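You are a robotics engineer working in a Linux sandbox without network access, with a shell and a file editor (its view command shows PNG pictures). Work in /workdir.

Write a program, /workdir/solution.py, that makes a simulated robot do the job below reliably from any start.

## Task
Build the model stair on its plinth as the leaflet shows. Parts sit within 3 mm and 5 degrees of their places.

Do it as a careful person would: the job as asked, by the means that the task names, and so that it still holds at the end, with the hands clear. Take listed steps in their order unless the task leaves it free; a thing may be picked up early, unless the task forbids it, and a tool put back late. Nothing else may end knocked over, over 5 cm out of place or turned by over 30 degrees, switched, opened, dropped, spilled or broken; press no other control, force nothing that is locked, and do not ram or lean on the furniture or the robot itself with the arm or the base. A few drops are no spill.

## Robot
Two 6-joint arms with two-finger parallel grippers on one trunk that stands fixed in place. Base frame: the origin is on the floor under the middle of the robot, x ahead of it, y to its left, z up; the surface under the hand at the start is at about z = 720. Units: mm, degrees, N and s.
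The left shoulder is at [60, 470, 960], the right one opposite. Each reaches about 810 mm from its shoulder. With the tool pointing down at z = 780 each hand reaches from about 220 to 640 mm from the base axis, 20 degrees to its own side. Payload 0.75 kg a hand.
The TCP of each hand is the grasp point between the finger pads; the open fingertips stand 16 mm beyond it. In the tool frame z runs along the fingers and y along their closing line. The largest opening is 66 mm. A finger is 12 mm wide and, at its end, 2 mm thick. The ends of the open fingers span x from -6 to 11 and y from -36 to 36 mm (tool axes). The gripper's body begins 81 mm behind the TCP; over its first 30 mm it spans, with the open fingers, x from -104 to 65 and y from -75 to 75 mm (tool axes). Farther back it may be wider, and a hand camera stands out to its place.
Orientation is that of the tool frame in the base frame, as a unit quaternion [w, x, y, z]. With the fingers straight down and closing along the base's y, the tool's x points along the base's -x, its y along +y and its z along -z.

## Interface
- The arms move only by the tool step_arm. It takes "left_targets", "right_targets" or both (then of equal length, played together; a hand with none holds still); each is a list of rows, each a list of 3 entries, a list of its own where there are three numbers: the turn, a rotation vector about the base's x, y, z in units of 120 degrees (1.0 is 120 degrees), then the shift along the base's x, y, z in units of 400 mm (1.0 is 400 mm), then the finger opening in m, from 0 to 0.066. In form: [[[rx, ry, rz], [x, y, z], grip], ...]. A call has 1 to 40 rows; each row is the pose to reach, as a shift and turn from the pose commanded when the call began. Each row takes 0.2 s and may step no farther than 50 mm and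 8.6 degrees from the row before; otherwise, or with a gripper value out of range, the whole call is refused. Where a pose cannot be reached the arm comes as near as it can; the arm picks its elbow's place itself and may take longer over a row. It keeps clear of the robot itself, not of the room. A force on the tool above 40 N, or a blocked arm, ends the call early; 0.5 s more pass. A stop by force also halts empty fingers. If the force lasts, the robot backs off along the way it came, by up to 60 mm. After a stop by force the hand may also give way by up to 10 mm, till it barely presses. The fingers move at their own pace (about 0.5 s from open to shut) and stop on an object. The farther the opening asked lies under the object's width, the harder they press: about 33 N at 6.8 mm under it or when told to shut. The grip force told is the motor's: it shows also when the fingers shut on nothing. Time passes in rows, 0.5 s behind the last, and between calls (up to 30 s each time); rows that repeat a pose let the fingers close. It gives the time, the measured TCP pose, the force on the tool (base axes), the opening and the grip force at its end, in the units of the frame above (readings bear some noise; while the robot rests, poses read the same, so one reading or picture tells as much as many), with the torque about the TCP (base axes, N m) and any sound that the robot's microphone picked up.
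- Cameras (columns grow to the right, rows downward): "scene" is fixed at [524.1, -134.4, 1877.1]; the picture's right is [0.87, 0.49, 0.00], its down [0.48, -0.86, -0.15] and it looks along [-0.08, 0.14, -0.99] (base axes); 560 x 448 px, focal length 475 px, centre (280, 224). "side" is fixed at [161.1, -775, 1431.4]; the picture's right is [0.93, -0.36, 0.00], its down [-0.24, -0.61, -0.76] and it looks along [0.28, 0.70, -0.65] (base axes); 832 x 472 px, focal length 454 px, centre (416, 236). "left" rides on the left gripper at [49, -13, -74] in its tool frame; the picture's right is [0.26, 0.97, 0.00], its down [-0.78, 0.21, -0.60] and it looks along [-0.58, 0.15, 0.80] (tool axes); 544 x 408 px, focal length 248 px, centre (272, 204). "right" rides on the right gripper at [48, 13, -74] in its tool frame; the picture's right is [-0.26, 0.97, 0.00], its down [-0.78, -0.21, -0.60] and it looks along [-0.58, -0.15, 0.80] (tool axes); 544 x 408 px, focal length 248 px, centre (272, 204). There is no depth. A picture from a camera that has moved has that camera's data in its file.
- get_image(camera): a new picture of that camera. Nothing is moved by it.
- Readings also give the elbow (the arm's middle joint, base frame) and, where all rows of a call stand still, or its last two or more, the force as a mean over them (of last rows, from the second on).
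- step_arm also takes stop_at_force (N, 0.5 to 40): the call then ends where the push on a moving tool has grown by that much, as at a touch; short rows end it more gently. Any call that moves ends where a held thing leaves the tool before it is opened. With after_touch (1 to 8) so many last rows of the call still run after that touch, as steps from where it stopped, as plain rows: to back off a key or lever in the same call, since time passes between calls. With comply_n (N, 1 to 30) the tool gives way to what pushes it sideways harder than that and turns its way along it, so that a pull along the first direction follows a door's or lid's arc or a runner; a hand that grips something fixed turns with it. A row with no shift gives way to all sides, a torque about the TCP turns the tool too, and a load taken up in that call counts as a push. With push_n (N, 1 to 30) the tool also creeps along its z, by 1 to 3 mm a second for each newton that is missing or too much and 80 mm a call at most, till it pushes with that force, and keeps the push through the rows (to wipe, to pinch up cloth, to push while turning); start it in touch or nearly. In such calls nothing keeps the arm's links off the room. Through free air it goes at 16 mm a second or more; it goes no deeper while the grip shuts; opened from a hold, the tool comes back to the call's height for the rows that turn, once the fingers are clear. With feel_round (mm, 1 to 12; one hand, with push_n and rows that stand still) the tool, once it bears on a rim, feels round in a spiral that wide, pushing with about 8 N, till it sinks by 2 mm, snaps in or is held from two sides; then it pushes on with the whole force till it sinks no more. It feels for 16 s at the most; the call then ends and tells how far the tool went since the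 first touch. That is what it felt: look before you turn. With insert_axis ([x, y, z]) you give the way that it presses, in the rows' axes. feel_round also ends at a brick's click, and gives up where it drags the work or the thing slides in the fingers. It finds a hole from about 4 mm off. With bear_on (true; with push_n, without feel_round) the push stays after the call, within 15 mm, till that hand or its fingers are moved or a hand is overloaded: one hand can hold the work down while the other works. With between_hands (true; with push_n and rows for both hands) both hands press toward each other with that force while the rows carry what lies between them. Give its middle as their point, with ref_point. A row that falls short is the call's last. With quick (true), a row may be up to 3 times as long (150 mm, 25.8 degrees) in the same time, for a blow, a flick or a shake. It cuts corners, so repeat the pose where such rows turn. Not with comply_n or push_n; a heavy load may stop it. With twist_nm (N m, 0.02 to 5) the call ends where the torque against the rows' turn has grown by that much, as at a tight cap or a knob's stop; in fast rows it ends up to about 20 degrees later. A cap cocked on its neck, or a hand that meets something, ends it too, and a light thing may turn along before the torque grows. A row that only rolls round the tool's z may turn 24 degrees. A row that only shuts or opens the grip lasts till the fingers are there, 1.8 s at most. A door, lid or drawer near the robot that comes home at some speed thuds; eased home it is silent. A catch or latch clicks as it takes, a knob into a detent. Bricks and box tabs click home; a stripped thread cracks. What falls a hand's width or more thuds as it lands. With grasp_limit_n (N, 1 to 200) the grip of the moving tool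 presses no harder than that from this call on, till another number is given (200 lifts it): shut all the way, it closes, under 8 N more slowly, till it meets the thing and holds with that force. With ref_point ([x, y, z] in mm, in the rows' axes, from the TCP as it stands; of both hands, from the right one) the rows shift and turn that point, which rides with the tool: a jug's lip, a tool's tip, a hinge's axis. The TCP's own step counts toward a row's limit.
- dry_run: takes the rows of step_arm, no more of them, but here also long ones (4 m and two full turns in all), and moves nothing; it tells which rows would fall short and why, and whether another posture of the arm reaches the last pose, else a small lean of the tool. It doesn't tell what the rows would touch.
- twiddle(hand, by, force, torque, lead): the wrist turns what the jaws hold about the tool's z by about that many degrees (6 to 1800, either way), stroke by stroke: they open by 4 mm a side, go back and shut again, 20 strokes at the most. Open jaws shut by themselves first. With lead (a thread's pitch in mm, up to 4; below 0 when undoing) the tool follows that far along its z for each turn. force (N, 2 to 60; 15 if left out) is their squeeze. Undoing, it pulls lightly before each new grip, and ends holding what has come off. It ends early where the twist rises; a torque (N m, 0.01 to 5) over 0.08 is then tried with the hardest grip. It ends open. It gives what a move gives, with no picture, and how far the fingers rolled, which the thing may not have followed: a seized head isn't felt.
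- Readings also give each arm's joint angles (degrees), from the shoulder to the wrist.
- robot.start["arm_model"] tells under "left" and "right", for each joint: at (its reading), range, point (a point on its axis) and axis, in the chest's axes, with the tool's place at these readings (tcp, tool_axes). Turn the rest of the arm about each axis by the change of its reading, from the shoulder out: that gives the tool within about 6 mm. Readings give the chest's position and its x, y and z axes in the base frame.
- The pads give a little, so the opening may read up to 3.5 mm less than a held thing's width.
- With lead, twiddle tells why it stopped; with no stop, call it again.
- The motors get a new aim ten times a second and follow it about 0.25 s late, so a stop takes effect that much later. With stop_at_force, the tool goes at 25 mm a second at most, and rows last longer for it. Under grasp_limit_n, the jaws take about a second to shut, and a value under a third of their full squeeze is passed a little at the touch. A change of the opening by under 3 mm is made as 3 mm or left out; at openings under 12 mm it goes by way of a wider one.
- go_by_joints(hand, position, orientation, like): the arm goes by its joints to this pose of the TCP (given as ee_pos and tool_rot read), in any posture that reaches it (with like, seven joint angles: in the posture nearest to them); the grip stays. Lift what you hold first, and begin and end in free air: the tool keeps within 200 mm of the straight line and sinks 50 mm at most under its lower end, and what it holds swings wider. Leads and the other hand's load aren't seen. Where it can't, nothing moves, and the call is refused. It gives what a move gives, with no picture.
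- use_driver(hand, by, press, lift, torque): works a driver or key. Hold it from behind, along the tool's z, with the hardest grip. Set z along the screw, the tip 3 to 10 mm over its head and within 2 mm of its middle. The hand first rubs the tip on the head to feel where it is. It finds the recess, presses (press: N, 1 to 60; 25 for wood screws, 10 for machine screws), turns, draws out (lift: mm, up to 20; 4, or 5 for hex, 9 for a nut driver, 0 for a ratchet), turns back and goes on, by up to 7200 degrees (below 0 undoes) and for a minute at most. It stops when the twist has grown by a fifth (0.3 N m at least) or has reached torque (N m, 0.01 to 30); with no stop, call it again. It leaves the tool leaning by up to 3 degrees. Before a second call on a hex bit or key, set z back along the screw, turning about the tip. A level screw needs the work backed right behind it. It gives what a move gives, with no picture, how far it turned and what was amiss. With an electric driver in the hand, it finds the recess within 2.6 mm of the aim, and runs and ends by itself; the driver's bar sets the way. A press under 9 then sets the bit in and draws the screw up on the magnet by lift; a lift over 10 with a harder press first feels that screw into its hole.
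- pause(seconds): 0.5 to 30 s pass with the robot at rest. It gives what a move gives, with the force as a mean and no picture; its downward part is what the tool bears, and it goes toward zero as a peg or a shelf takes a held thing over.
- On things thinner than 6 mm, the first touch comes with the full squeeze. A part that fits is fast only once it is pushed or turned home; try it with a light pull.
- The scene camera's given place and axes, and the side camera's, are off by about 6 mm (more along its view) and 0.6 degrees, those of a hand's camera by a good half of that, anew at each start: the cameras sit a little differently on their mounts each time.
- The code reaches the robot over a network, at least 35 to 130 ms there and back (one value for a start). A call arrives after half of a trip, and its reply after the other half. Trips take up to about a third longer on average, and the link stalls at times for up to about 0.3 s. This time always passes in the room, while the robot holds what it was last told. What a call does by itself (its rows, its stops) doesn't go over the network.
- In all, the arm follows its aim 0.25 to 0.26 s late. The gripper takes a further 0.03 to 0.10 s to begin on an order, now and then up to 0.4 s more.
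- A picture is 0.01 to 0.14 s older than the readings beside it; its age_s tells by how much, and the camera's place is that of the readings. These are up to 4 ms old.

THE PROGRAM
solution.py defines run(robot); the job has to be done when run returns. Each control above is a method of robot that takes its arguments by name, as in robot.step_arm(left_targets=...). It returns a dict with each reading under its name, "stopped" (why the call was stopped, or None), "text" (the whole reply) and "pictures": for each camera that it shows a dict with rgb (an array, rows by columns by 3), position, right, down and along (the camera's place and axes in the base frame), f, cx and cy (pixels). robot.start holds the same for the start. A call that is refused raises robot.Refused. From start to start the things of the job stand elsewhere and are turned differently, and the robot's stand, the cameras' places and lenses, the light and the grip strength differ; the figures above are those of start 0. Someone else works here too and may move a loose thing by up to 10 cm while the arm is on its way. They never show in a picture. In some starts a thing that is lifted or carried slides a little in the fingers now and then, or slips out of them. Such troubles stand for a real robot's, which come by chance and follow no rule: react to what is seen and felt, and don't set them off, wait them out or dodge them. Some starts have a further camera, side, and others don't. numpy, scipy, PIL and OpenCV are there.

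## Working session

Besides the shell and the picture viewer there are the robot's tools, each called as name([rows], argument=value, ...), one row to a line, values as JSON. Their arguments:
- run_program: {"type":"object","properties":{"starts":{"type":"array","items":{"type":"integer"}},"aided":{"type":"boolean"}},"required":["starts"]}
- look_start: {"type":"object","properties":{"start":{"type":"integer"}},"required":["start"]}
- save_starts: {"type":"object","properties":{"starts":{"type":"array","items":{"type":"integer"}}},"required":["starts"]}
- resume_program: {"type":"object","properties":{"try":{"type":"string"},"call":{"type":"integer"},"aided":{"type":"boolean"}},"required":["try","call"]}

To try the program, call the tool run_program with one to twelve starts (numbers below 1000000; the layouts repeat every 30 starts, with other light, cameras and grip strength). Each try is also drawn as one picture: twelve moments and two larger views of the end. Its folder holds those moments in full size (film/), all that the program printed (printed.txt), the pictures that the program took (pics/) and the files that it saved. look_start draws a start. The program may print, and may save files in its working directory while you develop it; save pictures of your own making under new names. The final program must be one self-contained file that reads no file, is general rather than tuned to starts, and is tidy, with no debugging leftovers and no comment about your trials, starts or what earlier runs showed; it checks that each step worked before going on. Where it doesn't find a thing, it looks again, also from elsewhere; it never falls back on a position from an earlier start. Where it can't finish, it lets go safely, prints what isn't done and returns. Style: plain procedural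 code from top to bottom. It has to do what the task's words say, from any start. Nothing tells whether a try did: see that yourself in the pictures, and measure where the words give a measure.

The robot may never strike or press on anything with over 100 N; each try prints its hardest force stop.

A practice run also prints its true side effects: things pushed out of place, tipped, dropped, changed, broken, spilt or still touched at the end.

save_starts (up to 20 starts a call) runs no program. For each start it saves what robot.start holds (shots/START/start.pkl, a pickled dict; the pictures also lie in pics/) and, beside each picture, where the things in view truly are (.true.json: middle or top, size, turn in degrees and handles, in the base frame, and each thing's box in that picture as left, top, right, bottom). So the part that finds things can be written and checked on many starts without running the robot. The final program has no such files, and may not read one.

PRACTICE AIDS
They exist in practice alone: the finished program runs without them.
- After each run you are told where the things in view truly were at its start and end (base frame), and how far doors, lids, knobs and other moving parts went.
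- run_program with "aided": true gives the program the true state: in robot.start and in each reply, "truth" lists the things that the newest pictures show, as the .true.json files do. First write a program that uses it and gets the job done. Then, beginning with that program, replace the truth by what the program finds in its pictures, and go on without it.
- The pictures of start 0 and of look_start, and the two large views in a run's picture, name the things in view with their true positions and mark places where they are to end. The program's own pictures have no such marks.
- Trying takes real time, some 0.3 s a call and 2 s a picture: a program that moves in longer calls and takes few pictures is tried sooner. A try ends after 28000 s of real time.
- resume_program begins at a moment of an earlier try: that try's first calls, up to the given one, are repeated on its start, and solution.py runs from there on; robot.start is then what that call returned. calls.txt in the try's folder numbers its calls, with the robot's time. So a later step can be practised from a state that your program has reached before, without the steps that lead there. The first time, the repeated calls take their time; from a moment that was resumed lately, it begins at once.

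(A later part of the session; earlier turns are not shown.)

```bash
cd /workdir; cat src/f_look.py
```

```text
# ---------------------------------------------------------------- looking
# One Kalman filter holds the errors of both arms and, in its last six places, that of the part in question.

PART = slice(48, 54)
PINCH = np.array([PAD, 0, 12])
FIT_FLOOR = variances(0.12, 0.12, 0.12, 0.06, 0.06, 0.06)
ASTRAY = block_diag(*[np.zeros((18, 18)), variances(1.5, 1.5, 1.5, 0.5, 0.5, 0.5)] * 2, np.zeros((6, 6)))
SLID = block_diag(np.zeros((48, 48)), variances(4, 0.8, 4, 2, 6, 2))
SHIFTED = block_diag(np.zeros((48, 48)), variances(4, 4, 2, 2, 2, 4))
FAIR, GOOD = 0.42, 0.7
LENS = dict(f=248, centre=np.array([271.5, 203.5]), extent=np.array([544, 408]))


def doubt_part(world, *deviations):
    """Takes up a part whose pose is this uncertain: in the tool's axes if it is held, else in the bench's."""
    world['doubt'][PART] = world['doubt'][:, PART] = 0
    world['doubt'][PART, PART] = variances(*deviations)


def hand_view(world, arm):
    picture = world['robot'].get_image(camera=arm['name'])['pictures'][arm['name']]
    arm['q'] = joints_of(inverse(frame(SHOULDERS[arm['name']])) @ camera_of(picture) @ inverse(arm['read_mount']))
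    return dict(view_of(picture, tool(arm) @ arm['mount']), arm=arm)


def edges_in(world, view, part=None, M=np.eye(4)):
    """The edges that a view should show of the part, or else of the plinth, the racks and the stair so far, once moved by M."""
    others = [p for p in world['parts'] if p['T'] is not None and p is not part]
    standing = world['fixed'] + [(p['kind']['form'], p['T']) for p in others if p['done']]
    loose = [(p['kind']['form'], pose_of(world, p)) for p in others if not p['done']]
    screens = [body for arm in world['arms'].values() for body in arm_bodies(arm)[:2 if arm is view.get('arm') else 5]]
    if part is None:
        return sight(view, [(form, M @ T) for form, T in standing], [], screens + [(form, M @ T) for form, T in loose])
    return sight(view, [(part['kind']['form'], M @ pose_of(world, part))], standing + loose, screens, 3.0)


def about_of(part):
    return PINCH if part['holder'] else carry(part['T'], part['kind']['middle'])


def shown_by(world, view, part, errors):
    """The frame of the part, or else of the bench, as the view's camera would see it with those errors."""
    arm, T = view['arm'], np.eye(4) if part is None else motion(errors[..., PART], about_of(part)) @ part['T']
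    if part is not None and part['holder']:
        holder = world['arms'][part['holder']]
        T = tool_at(holder, holder['q'], errors[..., holder['span']]) @ T
    return view['T'] @ inverse(tool_at(arm, arm['q'], errors[..., arm['span']]) @ arm['mount']) @ T


def spread_in(world, view, part, pivot):
    """How the errors move the part or the bench about pivot in a view, and the covariance of that motion."""
    errors = world['errors']
    slopes = gap(shown_by(world, view, part, errors + 0.01 * np.eye(54)), shown_by(world, view, part, errors), pivot).T / 0.01
    return slopes, slopes @ world['doubt'] @ slopes.T + FIT_FLOOR


def correct(world, edges, part, pose):
    """Corrects all beliefs by edges that were drawn for the part, or else the bench, at a pose that nearly fits their view."""
    view, errors, pivot = edges['view'], world['errors'], edges['points'].mean(0)
    slopes, spread = spread_in(world, view, part, pivot)
    mean = gap(shown_by(world, view, part, errors), pose, pivot)
    x, left, match = settle([edges], pivot, spread, widths=(1.3, 0.8), mean=mean)
    shot(view, edges, motion(x, pivot), part and part['name'], match, x - mean, left, spread)  #D
    if match < FAIR:
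        return
    gain, fitted, e = world['doubt'] @ slopes.T @ np.linalg.inv(spread), motion(x, pivot) @ pose, errors
    for _ in range(3):
        e = errors + gain @ (gap(fitted, shown_by(world, view, part, e), pivot) + slopes @ (e - errors))
    errors[:] = e
    world['doubt'] -= gain @ (spread - left) @ gain.T
    world['doubt'] = (world['doubt'] + world['doubt'].T) / 2
    if part is not None:
        part['T'] = motion(errors[PART], about_of(part)) @ part['T']
        errors[PART] = 0


def locate(world, views, part=None, enough=GOOD):
    """Fits the part, or else the standing things, to the hands' views and corrects all beliefs.

    Where they don't match well enough it searches more widely. Gives how well they match, or None if they should not show."""
    for view in views:
        view['T'] = tool(view['arm']) @ view['arm']['mount']
    sets = [edges for edges in (edges_in(world, view, part) for view in views) if edges['weight'].sum() > 8]
    if not sets:
        return None
    pivot, doubt, best = np.vstack([edges['points'] for edges in sets]).mean(0), world['doubt'], None
    for wider, enough in ((0, enough), (1, FAIR + 0.1), (7, 0))[:2 if part is None else 3]:
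        world['doubt'] = doubt + wider * (ASTRAY if part is None else SLID if part['holder'] else SHIFTED)
        spread = np.mean([spread_in(world, edges['view'], part, pivot)[1] for edges in sets], 0)
        M = motion(seek(sets, pivot, spread)[0], pivot)
        moved = [edges_in(world, edges['view'], part, M) for edges in sets]
        moved = [edges for edges in moved if edges['weight'].sum() > 8]
        match = settle(moved, pivot, spread, widths=(1.3, 0.8))[2] if moved else 0
        if best is None or match > max(best[0] + 0.07, FAIR):
            best = match, M, moved, world['doubt']
        if wider: log('   wider', part and part['name'], best[0], match, gap(M, np.eye(4), pivot))  #D
        if best[0] > enough:
            break
    match, M, moved, world['doubt'] = best
    pose = M if part is None else M @ pose_of(world, part)
    for edges in moved:
        correct(world, edges, part, pose)
    return match


def look(world, arms, part=None, enough=GOOD):
    """Takes a picture with each of the arms and finds in them the standing things, then the part; gives the last match."""
    views = [hand_view(world, arm) for arm in arms]
    matches = [locate(world, [view], None, enough) for view in views]
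    return matches[0] if part is None else locate(world, views, part, enough)


def telling(world, arm, part, pivot):
    """The information that the arm's picture would give on the part's shift and turn about pivot, relative to the stair."""
    view = dict(LENS, T=tool(arm) @ arm['mount'], arm=arm)
    spread = FIT_FLOOR
    for edges, known in ((edges_in(world, view, part), variances(50, 50, 50, 50, 50, 50)),
                         (edges_in(world, view), variances(0.6, 0.6, 0.6, 0.2, 0.2, 0.2))):
        slopes = slopes_of(view, edges['points'], edges['across'], pivot)[edges['sure']]
        spread = spread + np.linalg.inv(np.linalg.inv(known) + slopes.T @ slopes / 6)
    return np.linalg.inv(spread)


def watch_post(world, part, pose, last):
    """Joint angles from which the free hand best sees the held part at pose, on its way to last; the best first."""
    arm, kind = world['arms'][part['holder']], part['kind']
    watcher, grasp = other_arm(world, arm), inverse(part['T'])
    there = dict(arm, q=joints_for(arm, pose @ grasp))
    swept = [body for back in (0, BACK_OFF[-1]) for body in arm_bodies(dict(arm, q=joints_for(arm, last @ grasp @ frame(-back * EZ))))]
    feet = carry(pose, kind['feet'])
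    points = np.vstack([carry(pose, kind['skin'][::len(kind['skin']) // 24])] + [feet] * 4)
    span, pivot = size(np.ptp(points, axis=0)), feet.mean(0)
    posts = viewpoints(world, watcher, points, (100 + span / 4, 240 + span / 4), part, None, swept)[:14]
    known = np.linalg.inv(variances(3, 3, 3, 3, 3, 3))
    known += telling(dict(world, arms={arm['name']: there, watcher['name']: watcher}), there, part, pivot) / 4
    levers = np.vstack([np.c_[np.eye(3), np.radians(np.cross(foot - pivot, np.eye(3)))] for foot in feet])
    blurs = []
    for q in posts:
        eye = dict(watcher, q=q, width=WIDEST)
        total = known + telling(dict(world, arms={arm['name']: there, watcher['name']: eye}), eye, part, pivot)
        blurs.append(np.sqrt(np.trace(levers @ np.linalg.inv(total) @ levers.T) / len(feet)))
    log('  posts', np.array(blurs))  #D
    return [posts[k] for k in np.argsort(blurs + 0.01 * np.arange(len(posts)))]


def fit_mount(start, arm):
    """Finds how a camera sits on its hand from the outline of the fingers in its picture."""
    view = view_of(start['pictures'][arm['name']], arm['mount'])
    edges = sight(view, [(BLADES[side], frame(side * arm['width'] / 2 * EY)) for side in (1, -1)], [])
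    edges, pivot = some(edges, edges['sure'] & (edges['points'][:, 2] > -31)), arm['mount'][:3, 3]
    x, _, match = seek([edges], pivot, variances(4, 4, 4, 0.3, 0.3, 0.3), grid((12, 1.5), (9, 1.5), (12, 1.5), 0, 0, 0))
    log('mount', arm['name'], x, match)  #D
    if match > 0.4:
        arm['mount'] = inverse(motion(x, pivot)) @ arm['mount']


def scene_view(world):
    picture = world['robot'].get_image(camera='scene')['pictures']['scene']
    return view_of(picture, world.get('scene', camera_of(picture)))


def fit_bench(world):
    """Finds the plinth and the racks in the scene camera's picture, and sets the bench frame by them."""
    view = scene_view(world)
    camera, base = view['T'], frame((-520, 0, -720))
    for spread, trials in ((variances(60, 60, 6, 0.4, 0.4, 2), grid((200, 8), (240, 8), 0, 0, 0, (4, 4))),
                           (variances(4, 4, 6, 0.4, 0.4, 1), None)):
        edges = sight(dict(view, T=base @ camera), world['fixed'], [(p['kind']['form'], p['T']) for p in world['parts'] if p['racked']])
        x, _, match = seek([edges], np.zeros(3), spread, trials)
        shot(edges['view'], edges, motion(x), 'bench', match, x, _, spread)  #D
        base = inverse(motion(x)) @ base
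    world['scene'] = base @ camera
    origin = inverse(base)[:3, 3]
    world['base'] = spin(EZ, turn_of(base)[2]) @ frame((-origin[0], -origin[1], -origin[2]))
    for name, arm in world['arms'].items():
        arm['base'] = world['base'] @ frame(SHOULDERS[name])
    world['furniture'] = [(BENCH_TOP, np.eye(4)), (STAND, world['base'])]
    return match > 0.2


def fit_leaflet(world, view):
    """Finds the leaflet, which stands behind the plinth, by its outline."""
    guess = frame((150, 220, 0))
    edges = sight(view, [(LEAFLET, guess)], [])
    edges = some(edges, carry(inverse(guess), edges['points']) @ (260, 0, -150) < 100)
    x, _, match = seek([edges], guess[:3, 3], variances(50, 90, 2, 0.3, 0.3, 10), grid((100, 8), (220, 8), 0, 0, 0, (28, 4)))
    shot(view, edges, motion(x, guess[:3, 3]), 'leaflet', match, x, _, _)  #D
    world['furniture'].append((LEAFLET, motion(x, guess[:3, 3]) @ guess))


def traces_of(world, view, part):
    """Where a view has the part's colour, and where it has that colour though nothing known would give it."""
    width, height = view['extent']
    pixels = np.stack(np.meshgrid(np.arange(0.5, width, 2), np.arange(0.5, height, 2)), -1)
    rays, eye = rays_of(view, pixels.reshape(-1, 2)), view['T'][:3, 3]
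    arms = [body for arm in world['arms'].values() for body in arm_bodies(arm)[:2 if arm is view.get('arm') else 5]]
    reach, stuff, _ = cast(things(world, part) + arms, eye, rays)
    ground = eye + rays * reach[:, None]
    stuff[(np.abs(ground[:, :2] - (20, 0)) > (320, 620)).any(1)] = BLACK
    stuff = cv2.resize(stuff.reshape(pixels.shape[:2]).astype(np.uint8), (width, height), interpolation=cv2.INTER_NEAREST)
    rgb = cv2.GaussianBlur(view['rgb'].astype(np.float32), (0, 0), 0.7)
    if (stuff == BENCH).mean() > 0.05:
        rgb *= np.array([127, 126, 123]) / np.median(rgb[stuff == BENCH], axis=0)
    bright, yellow = rgb.mean(2), (rgb[..., 1] - rgb[..., 2]) / (rgb.mean(2) + 10)
    if part['kind']['stuff'] == OAK:
        like = np.clip((yellow - 0.2) / 0.12, 0, 1)
    else:
        like = np.clip((bright - 140) / 35, 0, 1) * (np.abs(yellow) < 0.1)
    known = cv2.dilate(np.isin(stuff, (part['kind']['stuff'], BLACK, PAPER)).astype(np.uint8), np.ones((5, 5)))
    return like.astype(np.float32), (like * (1 - known)).astype(np.float32), ground.reshape(*pixels.shape[:2], 3)


def draped(world, part, T):
    """The pose in which the part would come to rest on what lies under it, if let down from above T."""
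    kind = part['kind']
    middle, reach = carry(T, kind['middle']), size(kind['middle'] - kind['form']['low']) + 4
    plan_view = np.stack(np.meshgrid(*[np.arange(-reach, reach, 2)] * 2, indexing='ij'), -1)
    rays = np.c_[plan_view.reshape(-1, 2), np.full(plan_view.size // 2, -1e5)]
    heights = 1e5 * (1 - cast(things(world, part), middle * (1, 1, 0) + 1e5 * EZ, rays)[0]).reshape(plan_view.shape[:2])
    tilts = grid(0, 0, 0, (45, 3), (45, 3), 0)
    poses = motion(tilts, middle) @ T
    points = carry(poses, kind['skin'])
    cells = np.clip(np.round((points - middle + reach)[..., :2] / 2).astype(int), 0, len(heights) - 1)
    lifts = (heights[cells[..., 0], cells[..., 1]] - points[..., 2]).max(1)
    best = (lifts + 0.04 * size(tilts)).argmin()
    return frame(lifts[best] * EZ) @ poses[best]


def candidates(world, view, part, near=None, count=5):
    """Poses in which the part may lie in a view, the best first, each with its score; near is (point, distance)."""
    kind, (like, new, ground) = part['kind'], traces_of(world, view, part)
    weights = new[::2, ::2] ** 2 * (1 if near is None else size((ground - near[0])[..., :2]) < near[1])
    if weights.sum() < 2:
        return []
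    inner = CHANCE.uniform(kind['form']['low'], kind['form']['high'], (600, 3))
    inner, colour, found = inner[depth_in(kind['form'], inner) > 0.5][:50], 0.3 * like + 0.7 * new, []
    for rest in part['rests']:
        points = carry(rest, inner)
        seeds = ground.reshape(-1, 3)[CHANCE.choice(weights.size, 6000, p=(weights / weights.sum()).ravel())]
        poses = frame(seeds) @ spin(EZ, CHANCE.uniform(0, 360, 6000)) @ frame(-CHANCE.choice(points, 6000) * (1, 1, 0))
        for step in (4, 2, 0):
            pixels = project(view, carry(poses, points))[0]
            scores, best = sampled(colour, pixels).mean(1), []
            left = scores.copy()
            for _ in range(4 * count if step else count):
                best.append(left.argmax())
                left[size(pixels - pixels[best[-1]]).mean(1) < 0.15 * size(np.ptp(pixels[best[-1]], axis=0))] -= 1
            scores, poses = scores[best], poses[best]
            if step:
                jitter = motion(CHANCE.normal(size=(60, 6)) * step * (1, 1, 0, 0, 0, 1))
                poses = np.vstack([poses, (poses[:, None] @ jitter).reshape(-1, 4, 4)])
        found += [(score, pose @ rest) for score, pose in zip(scores, poses) if score > 0.25]
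    found = [T for _, T in sorted(found, key=lambda entry: -entry[0])[:2 * count]]
    found += [motion(180 * np.eye(6)[5], carry(T, kind['middle'])) @ T for T in found[:len(part['rests'])]]
    results, kept, yaw = [], part['T'], 12 if size(kind['middle'] - kind['form']['low']) < 35 else 3
    for T in found:
        eye, seen_at = view['T'][:3, 3], carry(T, kind['middle'])
        along = (carry(draped(world, part, T), kind['middle'])[2] - eye[2]) / (seen_at[2] - eye[2])
        T = draped(world, part, frame((seen_at - eye) * (along - 1)) @ T)
        tilt = 0.5 + 0.3 * np.degrees(np.arccos(min(1, (part['rests'][:, 2, :3] @ T[2, :3]).max())))
        for spread in (variances(5, 5, 1 + tilt / 2, tilt, tilt, yaw), variances(1.5, 1.5, 1, tilt, tilt, 2)):
            part['T'] = T
            edges, pivot, match = edges_in(world, view, part), carry(T, kind['middle']), 0
            if len(edges['points']) > 5:
                x, _, match = seek([edges], pivot, spread)
                T = motion(x, pivot) @ T
        if match and edges['rim'].any() and 'arm' in view:
            match *= 0.6 + 0.5 * settle([some(edges, edges['rim'])], pivot, FIT_FLOOR, x, (0.8,), x)[2]
        results.append((match * sampled(colour, project(view, carry(T[None], inner))[0]).mean(), T))
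    part['T'] = kept
    return sorted(results, key=lambda entry: -entry[0])
```

```bash
cd /workdir; cat src/g_job.py; cat devhook.py; cat build.py; cat lg.sh
```

```text
# ---------------------------------------------------------------- handling the parts

IN_HAND = (1, 0.3, 1, 0.8, 1.5, 0.8)


def travel(world, arm, *goals):
    """Takes an arm to the first of these sets of joint angles that it can get to, round whatever is in the way."""
    for berth, goal in [(1, goal) for goal in goals[:3]] + [(berth, goal) for goal in goals[:1] for berth in (0.4, 0.15, 0)]:
        path = route(world, arm, goal, berth)
        log('travel', arm['name'], goal.round(0), berth, None if path is None else len(path))  #D
        if path is not None:
            arm['sag'], arm['play'] = 0.5 * arm['sag'], 0.8 * arm['play']
            arrived = drive(world, arm, path, 0.2 + 0.6 * berth)
            learn(arm, goal if arrived else arm['q'])
            return arrived
    return False


def park(world, arm):
    return np.abs(arm['q'] - PARK).max() < 8 or travel(world, arm, PARK)


def steer(world, arm, T, within):
    """Brings the tool to T, again and again until the fingertips are within that many mm of their place."""
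    for _ in range(3):
        if size(carry(tool(arm), PINCH) - carry(T, PINCH)) < within:
            break
        if not glide(world, arm, T):
            return False
    return True


def back_away(world, arm):
    return glide(world, arm, tool(arm) @ frame(-BACK_OFF[-1] * EZ), pace=0.25)


def let_go(world, part, T):
    """Opens the hand that holds the part, which is then taken to be at T, and draws it back."""
    arm = world['arms'][part['holder']]
    part.update(T=T, holder=None, last=T[:3, 3])
    arm['held'] = None
    set_fingers(world, arm, opening_for(part['width'], 7))
    back_away(world, arm)
    set_fingers(world, arm, opening_for(part['width'], 20))


def calibrate(world, arm):
    """Looks at the plinth and the racks from several sides until the arm's errors are known."""
    side, good = 1 if arm['name'] == 'left' else -1, 0
    for spot in ((-60, 200, 10), (0, 0, 30), (-60, 200, 10), (0, 280, 20), (0, 60, 20), (-100, 300, 10), (0, 100, 20)):
        points = np.multiply(spot, (1, side, 1)) + np.array(corners_of(-70, 70, -90, 90, 20, 20))
        far, last = ((230, 300), tool(arm)[:3, 3]) if good else ((330, 380), None)
        if good < 4 and travel(world, arm, *viewpoints(world, arm, points, far, crosswise=last)):
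            good += (look(world, [arm]) or 0) > FAIR
    log('calibrated', arm['name'], good, arm['errors'])  #D
    return park(world, arm) and good > 1


def face(world, points, far, part=None, crosswise=None):
    """Brings an empty hand's camera to where it sees points well from about that far; gives the arm, or None."""
    for arm in sorted(world['arms'].values(), key=lambda arm: size(arm['base'][:3, 3] - points.mean(0))):
        park(world, other_arm(world, arm))
        if travel(world, arm, *viewpoints(world, arm, points, (far, far + 90), part, crosswise)):
            set_fingers(world, arm, WIDEST)
            return arm


def close_up(world, part, crosswise=None):
    points = carry(part['T'], part['kind']['skin'][::4])
    return face(world, points, 130 + size(np.ptp(points, axis=0)) / 3, part, crosswise)


def steady_view(world, arm):
    """A hand's view, with the camera's frame corrected by the standing things in it."""
    view = hand_view(world, arm)
    locate(world, [view])
    return dict(view, T=tool(arm) @ arm['mount'])


def inspect(world, part, T):
    """Looks closely for the part near the pose T; one that has fallen must be seen alike from a second side."""
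    part['T'], kind = T, part['kind']
    arm = close_up(world, part)
    view = arm and steady_view(world, arm)
    found = view and candidates(world, view, part, (carry(T, kind['middle']), size(kind['middle'] - kind['form']['low']) + 25))
    log('inspect', part['name'], found and np.array([f[0] for f in found[:6]]), found and gap(found[0][1], np.eye(4), found[0][1][:3, 3])[3:], found and found[0][1][:3, 3])  #D
    if found and found[0][0] > 0.25:
        part['T'], loose = found[0][1], 0.5 if len(part['rests']) == 1 else 3
        doubt_part(world, 1.5, 1.5, loose, 2 * loose, 2 * loose, 2)
        locate(world, [view], part)
        arm = loose > 1 and close_up(world, part, view['T'][:3, 3])
        if not arm or (look(world, [arm], part) or 0) > FAIR:
            return True
    part['T'] = None
    return False


def find(world, part):
    """Finds a loose part: where it was, else by the scene camera, else by looking all over the bench with the hands."""
    if part['T'] is not None and inspect(world, part, part['T']):
        return True
    for arm in world['arms'].values():
        park(world, arm)
    found = candidates(world, scene_view(world), part, count=3)
    log('scene', part['name'], [(round(f[0], 2), f[1][:3, 3].round()) for f in found[:4]])  #D
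    if any(inspect(world, part, T) for score, T in found[:2] if score > 0.1):
        return True
    part['rests'] = part['kind']['rests']
    spots = sorted(grid((110, 110), (420, 210), 0, 0, 0, 0)[:, :3] - 50 * EX, key=lambda spot: size(spot - part['last']))
    for spot in [part['last'] * (1, 1, 0.3)] + spots[:9]:
        arm = face(world, spot + np.array(corners_of(-80, 80, -80, 80, 10, 10)), 260)
        found = candidates(world, steady_view(world, arm), part, count=3) if arm else []
        log('sweep', part['name'], spot, [(round(f[0], 2), f[1][:3, 3].round()) for f in found[:4]])  #D
        if found and found[0][0] > 0.2 and inspect(world, part, found[0][1]):
            return True
    return False


def close_on(world, part, arm, grasp, width):
    """Brings open fingers round the part, looking on the way, and shuts them. Gives the part's pose in the hand, or None."""
    if not part['holder']:
        park(world, other_arm(world, arm))
    planned, others = pose_of(world, part), things(world, part)
    slack = next((s for s in (10, 7) if room(carry(planned @ grasp, finger_points(width + s))[None], 0, others) > 0.7), 5)
    set_fingers(world, arm, opening_for(width, slack))
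    if not travel(world, arm, joints_for(arm, planned @ grasp @ frame(-BACK_OFF[-1] * EZ))) or part['T'] is None:
        return None
    doubt_part(world, *(IN_HAND if part['holder'] else (0.5, 0.5, 0.3, 0.5, 0.5, 0.6)))
    for back, within in ((22, 1.5), (12, 1.5), (0, 1.2)):
        match = look(world, [arm], part, GOOD if back > 12 else FAIR) if back else None
        unseen = match is not None and match < 0.3 and not part['racked']
        if unseen or not steer(world, arm, pose_of(world, part) @ grasp @ frame(-back * EZ), within) or part['T'] is None:
            back_away(world, arm)
            return None
    log('  seen', part['name'], gap(pose_of(world, part), planned))  #D
    pose = pose_of(world, part)
    set_fingers(world, arm, 0)
    log('  closed', arm['width'], 'for', width, 'tool moved', gap(tool(arm), pose @ grasp))  #D
    part['racked'] = False
    if not max(0.8, width - 4.5) < arm['width'] < width + 2:
        set_fingers(world, arm, opening_for(width, slack))
        back_away(world, arm)
        return None
    slide = gap(inverse(tool(arm)) @ pose, inverse(grasp), PINCH)
    return motion(slide * (1, 0, 1, 0, 1, 0), PINCH) @ inverse(grasp)


def take(world, part, hold):
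    """Picks the part up or takes it from the other hand."""
    arm, grasp, width, pose = hold
    giver, given = world['arms'].get(part['holder']), part.get('width')
    if giver and not (park(world, arm) and part['holder'] and travel(world, giver, joints_for(giver, pose @ inverse(part['T'])))):
        return False
    rise = 0 if giver else way_out(world, part)[0][2, 3] - part['T'][2, 3]
    T = close_on(world, part, arm, grasp, width)
    if T is None:
        return False
    part.update(T=T, holder=arm['name'], width=width)
    arm['held'] = part
    if giver:
        giver['held'] = None
        set_fingers(world, giver, opening_for(given, 12))
        back_away(world, giver)
    else:
        glide(world, arm, frame(rise * EZ) @ tool(arm), 0.15)
    if part['holder']:
        doubt_part(world, *IN_HAND)
        match = look(world, [arm], part)
        log('  in hand', match, gap(part['T'], inverse(grasp), PINCH), arm['width'])  #D
    return part['holder'] is not None


def set_down(world, part):
    """Lays the held part on a free spot of the bench."""
    arm, pose = world['arms'][part['holder']], resting_place(world, part)
    log('SET DOWN', part['name'], None if pose is None else (pose[:3, 3], turn_of(pose)))  #D
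    if pose is None:
        return False
    goal = pose @ inverse(part['T'])
    park(world, other_arm(world, arm))
    if not (travel(world, arm, joints_for(arm, frame(40 * EZ) @ goal)) and glide(world, arm, frame(-2 * EZ) @ goal, 0.1, True)):
        return False
    let_go(world, part, pose)
    part['rests'] = part['kind']['rests']
    return True


def height_over(world, part, pose):
    """How far the highest of the part's feet is above where it would be at pose."""
    return (carry(pose_of(world, part), part['kind']['feet']) - carry(pose, part['kind']['feet']))[:, 2].max()


def lower_in(world, part, eyes, above, goal):
    """Lowers the held part through above to goal in short steps; where it is held up, it slides about, bearing lightly."""
    arm, aside, stuck, top = eyes[0], np.zeros(3), 0, above[2, 3] - goal[2, 3]
    height = held_up = height_over(world, part, goal)

    def aim(level):
        return frame(aside) @ motion(gap(above, goal) * level / top, goal[:3, 3]) @ goal @ inverse(part['T'])

    for _ in range(45):
        step = 7 if stuck == 0 else 4 if stuck % 5 else -3
        if not glide(world, arm, aim(max(height - step, -2.5)), 0.06, True):
            return False
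        if stuck % 3 == 0:
            world['doubt'][PART, PART] += variances(0.4, 0.1, 0.4, 0.3, 0.7, 0.3)
            look(world, eyes, part, FAIR + 0.05)
        before, height = height, height_over(world, part, goal)
        log('  lower', before, '->', height, 'off', gap(pose_of(world, part), goal), 'aside', aside[:2])  #D
        if stuck == 0 or height < held_up - 2.5:
            held_up, stuck = height, int(height > before - step / 2)
        else:
            stuck += 1
            aside = CHANCE.normal(size=3) * min(0.06 * stuck, 0.7) * (1, 1, 0)
        if height < (2.6 if stuck else 1):
            return True
        if stuck > 20:
            break
    glide(world, arm, aim(top))
    return False


def seated(world, part, eyes):
    """Looks whether a part that was let go sits in its place; where that isn't clear, again from other sides."""
    for enough in (0.5, 0.45, 0.35):
        part['T'] = part['place']
        doubt_part(world, 0.6, 0.6, 1, 0.7, 0.7, 0.7)
        match = (look(world, eyes, part) if eyes else None) or 0
        off = gap(part['T'], part['place'], carry(part['place'], part['kind']['middle']))
        log('PUT', part['name'], match, off)  #D
        if match > enough and size(off[:3]) < 2.2 and size(off[3:]) < 3.5:
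            part['T'] = part['place']
            return True
        part['racked'] = match > 0.5
        if enough > 0.35:
            eyes = [arm for arm in [close_up(world, part, tool(eyes[-1])[:3, 3] if eyes else None)] if arm]
    if not part['racked']:
        part.update(T=None, rests=part['kind']['rests'])
    return False


def put(world, part, leniency):
    """Sets the held part into its place, watched by the other hand, and lets go."""
    arm, kind = world['arms'][part['holder']], part['kind']
    watcher, widths = other_arm(world, arm), np.full(len(kind['turns']), part['width'])
    costs, ways = place_costs(world, arm, part, kind['turns'] @ inverse(part['T']), widths, leniency + 2)
    part['T'] = part['T'] @ inverse(kind['turns'][costs.argmin()])
    first, *between, above, goal = [part['place'] @ pose for pose in kind['ways'][ways[costs.argmin()]][1]]
    if not (park(world, watcher) and part['holder'] and travel(world, arm, joints_for(arm, first @ inverse(part['T'])))):
        return False
    posts = watch_post(world, part, above, goal)
    set_fingers(world, watcher, WIDEST)
    eyes = [arm, watcher] if travel(world, watcher, *posts) else [arm]
    if not part['holder']:
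        return False
    doubt_part(world, *IN_HAND)
    for pose in between + [frame(8 * EZ) @ above, above]:
        match = look(world, eyes, part)
        log('  at', match, gap(pose_of(world, part), part['place']))  #D
        if (match or 0) < 0.3 or not glide(world, arm, pose @ inverse(part['T']), 0.1):
            return False
    if not lower_in(world, part, eyes, above, goal):
        if part['holder']:
            glide(world, arm, first @ inverse(part['T']))
        return False
    let_go(world, part, part['place'])
    return seated(world, part, eyes)


def choose_among_twins(world, part):
    """Of the loose parts that are just like this one, gives it the one that is easiest to bring."""
    twins = [p for p in world['parts'] if p['kind'] is part['kind'] and not (p['done'] or p['racked'] or p['T'] is None)]
    if len(twins) > 1:
        best = min(twins, key=lambda twin: plan(dict(world, parts=[p for p in world['parts'] if p is not twin]),
                                                dict(twin, place=part['place']))[1])
        for key in ('T', 'last', 'rests'):
            part[key], best[key] = best[key], part[key]


def build_in(world, part):
    """Does whatever it takes to get one part into its place."""
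    choose_among_twins(world, part)
    setbacks = 0
    while setbacks < 9 and not part['done']:
        if not (part['holder'] or part['racked'] or find(world, part)):
            setbacks += 4
            continue
        for leniency in (0, 1.5, 3):
            holds, cost = plan(world, part, leniency, min(setbacks, 3))
            if holds:
                break
        log('PLAN', part['name'], setbacks, leniency, cost, holds and ' -> '.join(h[0]['name'] + ' ' + desc(h[1]) for h in holds))  #D
        if not holds or (part['holder'] and int(setbacks) in (3, 6)):
            part['racked'] = False
            setbacks += 1 if part['holder'] and set_down(world, part) else 3
        elif part['holder'] and len(holds) == 1:
            part['done'] = put(world, part, leniency)
            setbacks += 1
        else:
            setbacks += 0.125 if take(world, part, holds[bool(part['holder'])]) else 1
    return part['done']


def clear_early(world, part):
    """Moves a loose part to a handier spot if the stair would be in the way of picking it up when its turn comes."""
    for leniency in (0, 1.5, 3, 3):
        turn_comes = [p['name'] for p in world['parts']].index(part['name'])
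        later = [dict(p, T=p['place']) for p in world['parts'][:turn_comes]] + world['parts'][turn_comes:]
        if part['T'] is None or easiest_pick(dict(world, parts=later), part, 0)[1] < 6 or not find(world, part):
            return
        hold, cost = easiest_pick(world, part, leniency)
        log('EARLY', part['name'], leniency, cost, hold[0]['name'], desc(hold[1]))  #D
        if cost < np.inf and take(world, part, hold):
            any(set_down(world, part) for _ in range(3) if part['holder'])


def survey(world):
    """Parks the arms, finds the bench and the loose parts, and calibrates both arms."""
    for arm in world['arms'].values():
        fit_mount(world['robot'].start, arm)
        set_aim(world, arm, world['robot'].start)
        drive(world, arm, [PARK], 0.8)
    if not any(fit_bench(world) for _ in range(3)):
        return False
    view = scene_view(world)
    fit_leaflet(world, view)
    for part in world['parts']:
        if part['T'] is None:
            found = candidates(world, view, part, count=3)
            part['T'] = found[0][1] if found and found[0][0] > 0.15 else None
            log('survey', part['name'], np.array([f[0] for f in found]), found and (found[0][1][:3, 3], turn_of(found[0][1])))  #D
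    return all([calibrate(world, arm) for arm in world['arms'].values()])


def new_world(robot):
    errors = np.zeros(54)
    arms = {name: new_arm(robot.start, name, errors, slice(24 * k, 24 * k + 24)) for k, name in enumerate(SHOULDERS)}
    return dict(robot=robot, errors=errors, doubt=block_diag(ARM_DOUBT, ARM_DOUBT, np.eye(6)), parts=parts_list(),
                arms=arms, fixed=[(form, np.eye(4)) for form in [PLINTH] + RACKS])


def run(robot):
    world = new_world(robot)
    if survey(world):
        for part in world['parts'][-3:]:
            clear_early(world, part)
        for part in world['parts']:
            if not (part['done'] or build_in(world, part)):
                break
        for arm in world['arms'].values():
            any(set_down(world, arm['held']) for _ in range(3) if arm['held'])
        for arm in world['arms'].values():
            park(world, arm)
    missing = [part['name'] for part in world['parts'] if not part['done']]
    print('Not done: ' + ', '.join(missing) if missing else 'The stair is built.')
# development helpers (not part of the final program)
import pickle,time,os
from PIL import Image
np.set_printoptions(precision=2,suppress=True,linewidth=200)
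DEV=dict(f=None,calls=0,clock=0,shots=0,trace=[],t0=time.time(),save=True,quiet=False)
def log(*a):
    if DEV['quiet']: return
    a=[round(float(x),2) if isinstance(x,(float,np.floating)) else x for x in a]
    print('[%d %.0f|%.0f]'%(DEV['calls'],DEV['clock'],time.time()-DEV['t0']),*a,file=DEV['f'],flush=True)
def trace(*a): DEV['trace'].append((DEV['calls'],)+a)
def overlay(view,sets,scale=2,crop=None,M=None):
    im=cv2.resize(np.ascontiguousarray(view['rgb']),None,fx=scale,fy=scale,interpolation=cv2.INTER_CUBIC)
    for e in sets:
        if not len(e['points']): continue
        e=dict(e,view=view)
        px,across,off,match,con=cross_sections(e,np.eye(4) if M is None else M,3)
        pl,m=peaks_of(off,match,con); g=(m*np.exp(-.5*(pl/.8)**2)).max(1)
        for p,gg,su in zip(px,g,e['sure']):
            q=(p+.5)*scale-.5
            if np.abs(q).max()<5000: cv2.circle(im,(int(q[0]*16),int(q[1]*16)),14 if su else 9,((0,255,0) if su else (0,200,255)) if gg>.3 else (255,0,255) if su else (255,150,0),-1,cv2.LINE_AA,4)
    if crop: im=im[int(crop[1]*scale):int(crop[3]*scale),int(crop[0]*scale):int(crop[2]*scale)]
    return im
def shot(view,edges,M,name,quality,x,left,spread):
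    if DEV['quiet']: return
    DEV['shots']+=1;n=DEV['shots'];who=view['arm']['name'] if 'arm' in view else 'scene'
    log('   #%d'%n,who,name,'n',len(edges['points']),'q',quality,'x',x,'sd',np.sqrt(np.diag(left)).round(2))
    if DEV['save']:
        os.makedirs('dbg',exist_ok=True)
        pickle.dump(dict(png=cv2.imencode('.jpg',view['rgb'],[cv2.IMWRITE_JPEG_QUALITY,96,cv2.IMWRITE_JPEG_SAMPLING_FACTOR,cv2.IMWRITE_JPEG_SAMPLING_FACTOR_444])[1],f=view['f'],centre=view['centre'],T=view['T'],M=M,name=name,who=who,q=quality,
            poses=DEV['poses']() if 'poses' in DEV else None,
            edges={k:(v.astype(np.float32) if v.dtype==float else v) for k,v in edges.items() if k!='view'}),open('dbg/%d.pkl'%n,'wb'))
class Proxy:
    def __init__(s,r): s.r=r;s.start=r.start
    def __getattr__(s,n):
        def f(**k):
            DEV['calls']+=1;o=getattr(s.r,n)(**k);DEV['clock']=o.get('clock',DEV['clock'])
            r={a:b for a,b in o.items() if a not in('pictures','text') and not a.startswith('chest')}
            r['cams']={c:{a:b for a,b in p.items() if a!='rgb'} for c,p in (o.get('pictures') or {}).items()} if n=='get_image' else None
            w=DEV.get('world');trace(n,k if n!='step_arm' else {a:len(b) if isinstance(b,list) else b for a,b in k.items()},r,DEV.pop('batch',None),w and {a['name']:(a['held'] and a['held']['name']) for a in w['arms'].values()})
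            return o
        return f
def keep_state(world,tag):
    w={k:v for k,v in world.items() if k not in('robot','fixed','furniture','parts','arms')}
    w['parts']=[{k:v for k,v in p.items() if k not in('kind','place')} for p in world['parts']]
    w['arms']={n:dict(a,held=a['held'] and a['held']['name']) for n,a in world['arms'].items()}
    w['leaflet']=world['furniture'][2][1];w['calls']=DEV['calls']
    os.makedirs('st',exist_ok=True);pickle.dump(w,open('st/%s.pkl'%tag.replace(' ','_'),'wb'));pickle.dump(DEV['trace'],open('trace.pkl','wb'))
    log('STATE',tag,'call',DEV['calls'])
def load_state(world,path):
    w=pickle.load(open(path,'rb'))
    for p,s in zip(world['parts'],w.pop('parts')): p.update(s)
    arms=w.pop('arms');leaf=w.pop('leaflet');DEV['calls']=w.pop('calls');world.update(w)
    for n,a in arms.items():
        a['errors']=world['errors'][a['span']];a['held']=next((p for p in world['parts'] if p['name']==a['held']),None)
    world['arms']=arms;world['furniture']=[(BENCH_TOP,np.eye(4)),(STAND,world['base']),(LEAFLET,leaf)]
_new_world,_survey,_build_in,_run=new_world,survey,build_in,run
class Enough(Exception): pass
def new_world(robot):
    DEV['f']=open('log.txt','w');DEV['t0']=time.time()
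    if RESUME:
        world=dict(parts=parts_list(),fixed=[(f,np.eye(4)) for f in [PLINTH]+RACKS]);load_state(world,RESUME)
    else: world=_new_world(robot)
    world['robot']=Proxy(robot);DEV['world']=world
    DEV['poses']=lambda:{p['name']:(pose_of(world,p),p['done'],p['holder']) for p in world['parts'] if p['T'] is not None}|{n:(tool(a),a['width'],a['q']) for n,a in world['arms'].items()}
    return world
def survey(world): return bool(RESUME) or _survey(world)
def build_in(world,part):
    keep_state(world,part['name'])
    if [p['name'] for p in world['parts']].index(part['name'])>LAST: raise Enough
    return _build_in(world,part)
def run(robot):
    try: _run(robot);log('FINISHED',[p['name'] for p in DEV['world']['parts'] if not p['done']])
    except Enough: pass
    finally: pickle.dump(DEV['trace'],open('trace.pkl','wb'))
def desc(g): return 'at %s dir %s cl %s'%(carry(g,[PAD,0,13]).round(0),g[:3,2].round(1),g[:3,1].round(0))
# usage: build.py final | build.py [last_part_index] [state file]
import sys,glob
text='\n\n'.join(open(f).read() for f in sorted(glob.glob('/workdir/src/*.py')))
if sys.argv[1:2]==['final']:
    text=''.join(l for l in text.splitlines(True) if not l.rstrip().endswith('#D'))
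else:
    text+='\n\n'+open('/workdir/devhook.py').read()+'\nLAST=%s\nRESUME=%r\n'%(sys.argv[1] if sys.argv[1:] else 99,glob.glob('/workdir/runs/%s*/st/%s.pkl'%tuple(sys.argv[2:4]))[0] if sys.argv[2:] else None)
    if sys.argv[2:]:
        import pickle;print('resume at call',pickle.load(open(glob.glob('/workdir/runs/%s*/st/%s.pkl'%tuple(sys.argv[2:4]))[0],'rb'))['calls'])
open('/workdir/solution.py','w').write(text);compile(text,'solution.py','exec');print(text.count('\n'),'lines')
#!/bin/bash
# lg.sh RUN [from-pattern] : log without the fit lines
f=$(ls -d /workdir/runs/$1*/ | head -1)log.txt
sed -n "/${2:-.}/,\$p" $f | grep -v -E '^\S+ \S+ +#[0-9]+ |wider None' | sed -E 's/ +/ /g; s/\[ /[/g' | cut -c1-${W:-150}
```

```bash
cd /workdir; ls runs | tail -12; for d in runs/030*; do echo $d; awk '/STATE/{if(n!="")printf "%s:%d ", n, c; n=$4 $5; c=0} / lower [0-9-]/{c++} END{print n":"c}' $d/log.txt; done; W=170 ./lg.sh 030_*8 "STATE plain" | grep -v -E "travel|seen|closed|sweep" | head -70
```

```text
026_start0
026_start3
027_start3
028_start3
029_start3
030_start1
030_start2
030_start6
030_start8
031_start0
031_start3
032_start0
runs/030_start1
plainstring:23 boredstring:31 riser1:5 riser2:5 riser3:6
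runs/030_start2
plainstring:20 boredstring:17 riser1:5 riser2:6 riser3:5 riser4:15
runs/030_start6
plainstring:86 boredstring:3 riser1:5 riser2:6 riser3:5 riser4:5 tread1:2 tread2:2 tread3:20
runs/030_start8
plainstring:2 boredstring:3 riser1:5 riser2:6 riser3:6 riser4:7 tread1:2 tread2:1 tread3:3 tread4:1 shortpost:4 tallpost:8 spindle1:4 spindle2:4 spindle3:4 spindle4:5 handrailcall:6 lowercap:3 uppercap:2
[26 90|46] STATE plain string call 26
[26 90|47] PLAN plain string 0 0 2.02 right at [0. -56. 109.] dir [0. 0.3 -0.9] cl [-1. 0. 0.]
[36 107|54] wider plain string 0.69 0.68 [0.09 -0.73 0.33 -0.1 -0.23 -0.27]
[36 107|54] in hand 0.69 [0.5 -0.01 -0.48 0.28 -0.14 0.1 ] 13.3
[36 107|55] PLAN plain string 0.12 0 0.07 right at [-0. -55. 109.] dir [-0. 0.3 -0.9] cl [-1. -0. 0.]
[37 115|61] posts [0.86 1.37 1.15 1.4 1.15 1.19 1.1 1.66 1.32 1.52 1.1 1.07 1.25 1.31]
[40 124|67] at 0.92 [0.13 12.44 45.46 0.3 -0.11 -0.18]
[43 127|69] at 0.78 [-1.27 -0.38 18.12 -0.26 0.11 0.05]
[47 131|73] lower 11.96 -> 7.42 off [-0.23 -0.11 7.19 0.15 0.16 0.18] aside [0. 0.]
[50 133|75] lower 7.42 -> 0.36 off [0.16 -0.08 0.29 0.05 -0.02 0.06] aside [0. 0.]
[55 139|78] PUT plain string 0.79 [-0.27 -0.21 0.37 0.07 0.02 -0.02]
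[55 139|78] STATE bored string call 55
[55 139|78] PLAN bored string 0 0 20.39 right at [0. -14. 79.] dir [0. 0.5 -0.9] cl [1. 0. 0.] -> left at [0. -25. 15.] dir [0. -0.5 0.9] cl [-1. -0. -0.] -> right at [0.
[59 157|84] wider bored string 0.62 0.63 [-0.19 -0.09 0.35 -0.07 0.02 -0.12]
[68 170|93] wider bored string 0.54 0.54 [-0.21 0.73 -0.76 0.22 0.63 0.09]
[68 170|93] in hand 0.54 [-2.12 -0.09 2.99 0.54 0.14 0.16] 13.6
[68 170|93] PLAN bored string 0.12 0 20.31 right at [0. -14. 83.] dir [0. 0.5 -0.9] cl [1. -0. 0.] -> left at [0. -25. 15.] dir [0. 0. 1.] cl [-1. -0. 0.] -> right at [0.
[82 201|112] in hand 0.79 [0.12 -0.19 0.8 -0.63 0.09 0.16] 13.2
[82 201|112] PLAN bored string 0.25 0 14.36 left at [-0. -25. 14.] dir [0. -0. 1.] cl [-1. 0. 0.] -> right at [0. -66. 117.] dir [0.8 0. -0.6] cl [-0. -1. -0.]
[97 233|128] in hand 0.72 [-0.31 -0.05 0.25 -0.1 -0.31 0.09] 43.2
[97 233|128] PLAN bored string 0.38 0 4.49 right at [0. -66. 117.] dir [0.8 0. -0.6] cl [0. -1. 0.]
[100 252|138] posts [1.32 1.37 1.56 1.4 1.49 1.58 1.81 1.32 1.76 1.46 1.96 1.67 1.42 1.86]
[104 260|144] at 0.74 [-1.38 9.57 48.25 -5.51 -0.02 0.02]
[107 263|147] at 0.77 [-3.54 -0.58 26.64 -6.03 0.09 0.47]
[111 268|151] lower 12.64 -> 7.34 off [-0.18 -1.24 7.34 0. -0.08 -0.08] aside [0. 0.]
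[114 270|154] lower 7.34 -> 3.26 off [0.1 -0.38 3.23 0.02 -0.15 -0. ] aside [0. 0.]
[117 272|156] lower 3.26 -> 0.32 off [0.17 -0.69 0.24 -0.05 -0.09 0.01] aside [0. 0.]
[122 279|160] PUT bored string 0.85 [0.26 0.31 -0. 0.04 -0.06 0.1 ]
[122 279|160] STATE riser 1 call 122
[122 279|161] PLAN riser 1 0 0 0.43 left at [0. 0. 7.] dir [0.5 0. -0.9] cl [-0. -1. -0.]
[136 312|173] wider riser 1 0.62 0.62 [-0.33 0.42 1.98 -0.07 -0.2 0.99]
[136 312|173] in hand 0.62 [0.78 -0.01 0.84 0.53 0.3 -0.53] 4.8
[136 312|174] PLAN riser 1 0.12 0 0.27 left at [-1. -0. 7.] dir [0.5 -0. -0.9] cl [-0. -1. 0.]
[137 316|177] posts []
[139 318|178] at 0.77 [-2.1 4.35 50.66 0.21 -0.51 0.22]
[141 320|180] at 0.8 [-0.39 1.31 39.98 0.31 -0.48 0.02]
[144 324|182] lower 33.22 -> 28.19 off [-1.52 -0.11 28.05 0.02 -0.21 0.24] aside [0. 0.]
[146 326|184] lower 28.19 -> 20.74 off [-2.13 0.53 20.73 0.15 0.01 0.13] aside [0. 0.]
[148 328|186] lower 20.74 -> 13.48 off [-1.8 0.21 13.42 0.1 -0.09 0.28] aside [0. 0.]
[150 330|188] lower 13.48 -> 6.48 off [-0.86 -0.03 6.3 0.08 -0.26 0.11] aside [0. 0.]
[152 333|190] lower 6.48 -> 0.97 off [-0.8 -0.33 0.69 0.06 -0.41 0.2 ] aside [0. 0.]
[156 338|192] PUT riser 1 0.96 [0.08 -0.28 0.25 0.47 0.01 0.09]
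[156 338|192] STATE riser 2 call 156
[156 338|193] PLAN riser 2 0 0 1.36 left at [0. 0. 7.] dir [0.5 0. -0.9] cl [-0. -1. -0.]
[168 356|201] wider riser 2 0.62 0.65 [1.3 0.13 -0.84 0.76 -0.79 1.22]
[168 356|201] in hand 0.62 [-1.42 -0.02 -0.03 0.85 -0.17 -0.63] 4.8
[168 356|202] PLAN riser 2 0.12 0 1.15 left at [2. -0. 8.] dir [0.5 -0. -0.9] cl [-0. -1. 0.]
[169 360|204] posts []
[170 360|205] at 0.76 [-0.98 5.57 47.67 0.07 -0.37 0.21]
[172 363|206] at 0.81 [-1.54 -0.89 42.25 0.04 -0.38 0.06]
[175 367|209] lower 33.08 -> 27.75 off [-1.83 -0.02 27.67 0.23 -0.11 -0.14] aside [0. 0.]
[177 369|210] lower 27.75 -> 18.7 off [-0.91 0.79 18.58 0.26 0.17 0.33] aside [0. 0.]
[179 371|212] lower 18.7 -> 13.35 off [-1.17 0.18 13.34 0.11 -0.01 0.27] aside [0. 0.]
[181 374|214] lower 13.35 -> 6.17 off [-1.21 0.41 6.16 0.19 -0.01 0.18] aside [0. 0.]
[183 376|216] lower 6.17 -> 2.48 off [-0.08 0.15 2.17 -0.07 -0.45 0.14] aside [0. 0.]
[185 378|218] lower 2.48 -> 2.24 off [-0.48 -0.02 1.82 -0.11 -0.62 0.25] aside [0. 0.]
[189 384|221] PUT riser 2 0.96 [0.09 0.06 0. 0.67 0. -0.22]
[189 384|221] STATE riser 3 call 189
[189 384|222] PLAN riser 3 0 0 4.35 left at [1. 0. 7.] dir [0.8 0. -0.6] cl [0. 1. 0.]
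[200 406|232] wider riser 3 0.64 0.64 [-0.1 -0.25 0.42 -0.23 0.08 0.4 ]
[200 406|232] in hand 0.64 [-1.02 -0.03 0.22 -0.14 -0.07 -0.37] 4.8
[200 406|232] PLAN riser 3 0.12 0 4.48 left at [-0. 0. 7.] dir [0.8 -0. -0.6] cl [0. 1. 0.]
[201 411|235] posts [3.23 3.99]
[204 419|240] wider riser 3 0.67 0.68 [0.21 0.04 -0.16 0.85 0.28 0.15]
[204 419|240] at 0.67 [0.84 4.25 55.41 -0.21 0.32 0.26]
[207 422|243] wider riser 3 0.63 0.7 [1.21 0.32 -1.1 -0.17 -0.24 0.2 ]
[207 422|243] at 0.63 [-0.54 0.52 39.71 0.2 0.26 -0.18]
[211 426|246] lower 30.11 -> 22.97 off [-1.11 0. 22.84 0.26 -0.18 -0.08] aside [0. 0.]
[214 429|249] lower 22.97 -> 17.33 off [-0.34 0.2 17.06 0.1 -0.39 -0.05] aside [0. 0.]
[217 431|251] lower 17.33 -> 11.33 off [-0.66 0.06 11.16 0.36 -0.25 0.02] aside [0. 0.]
```

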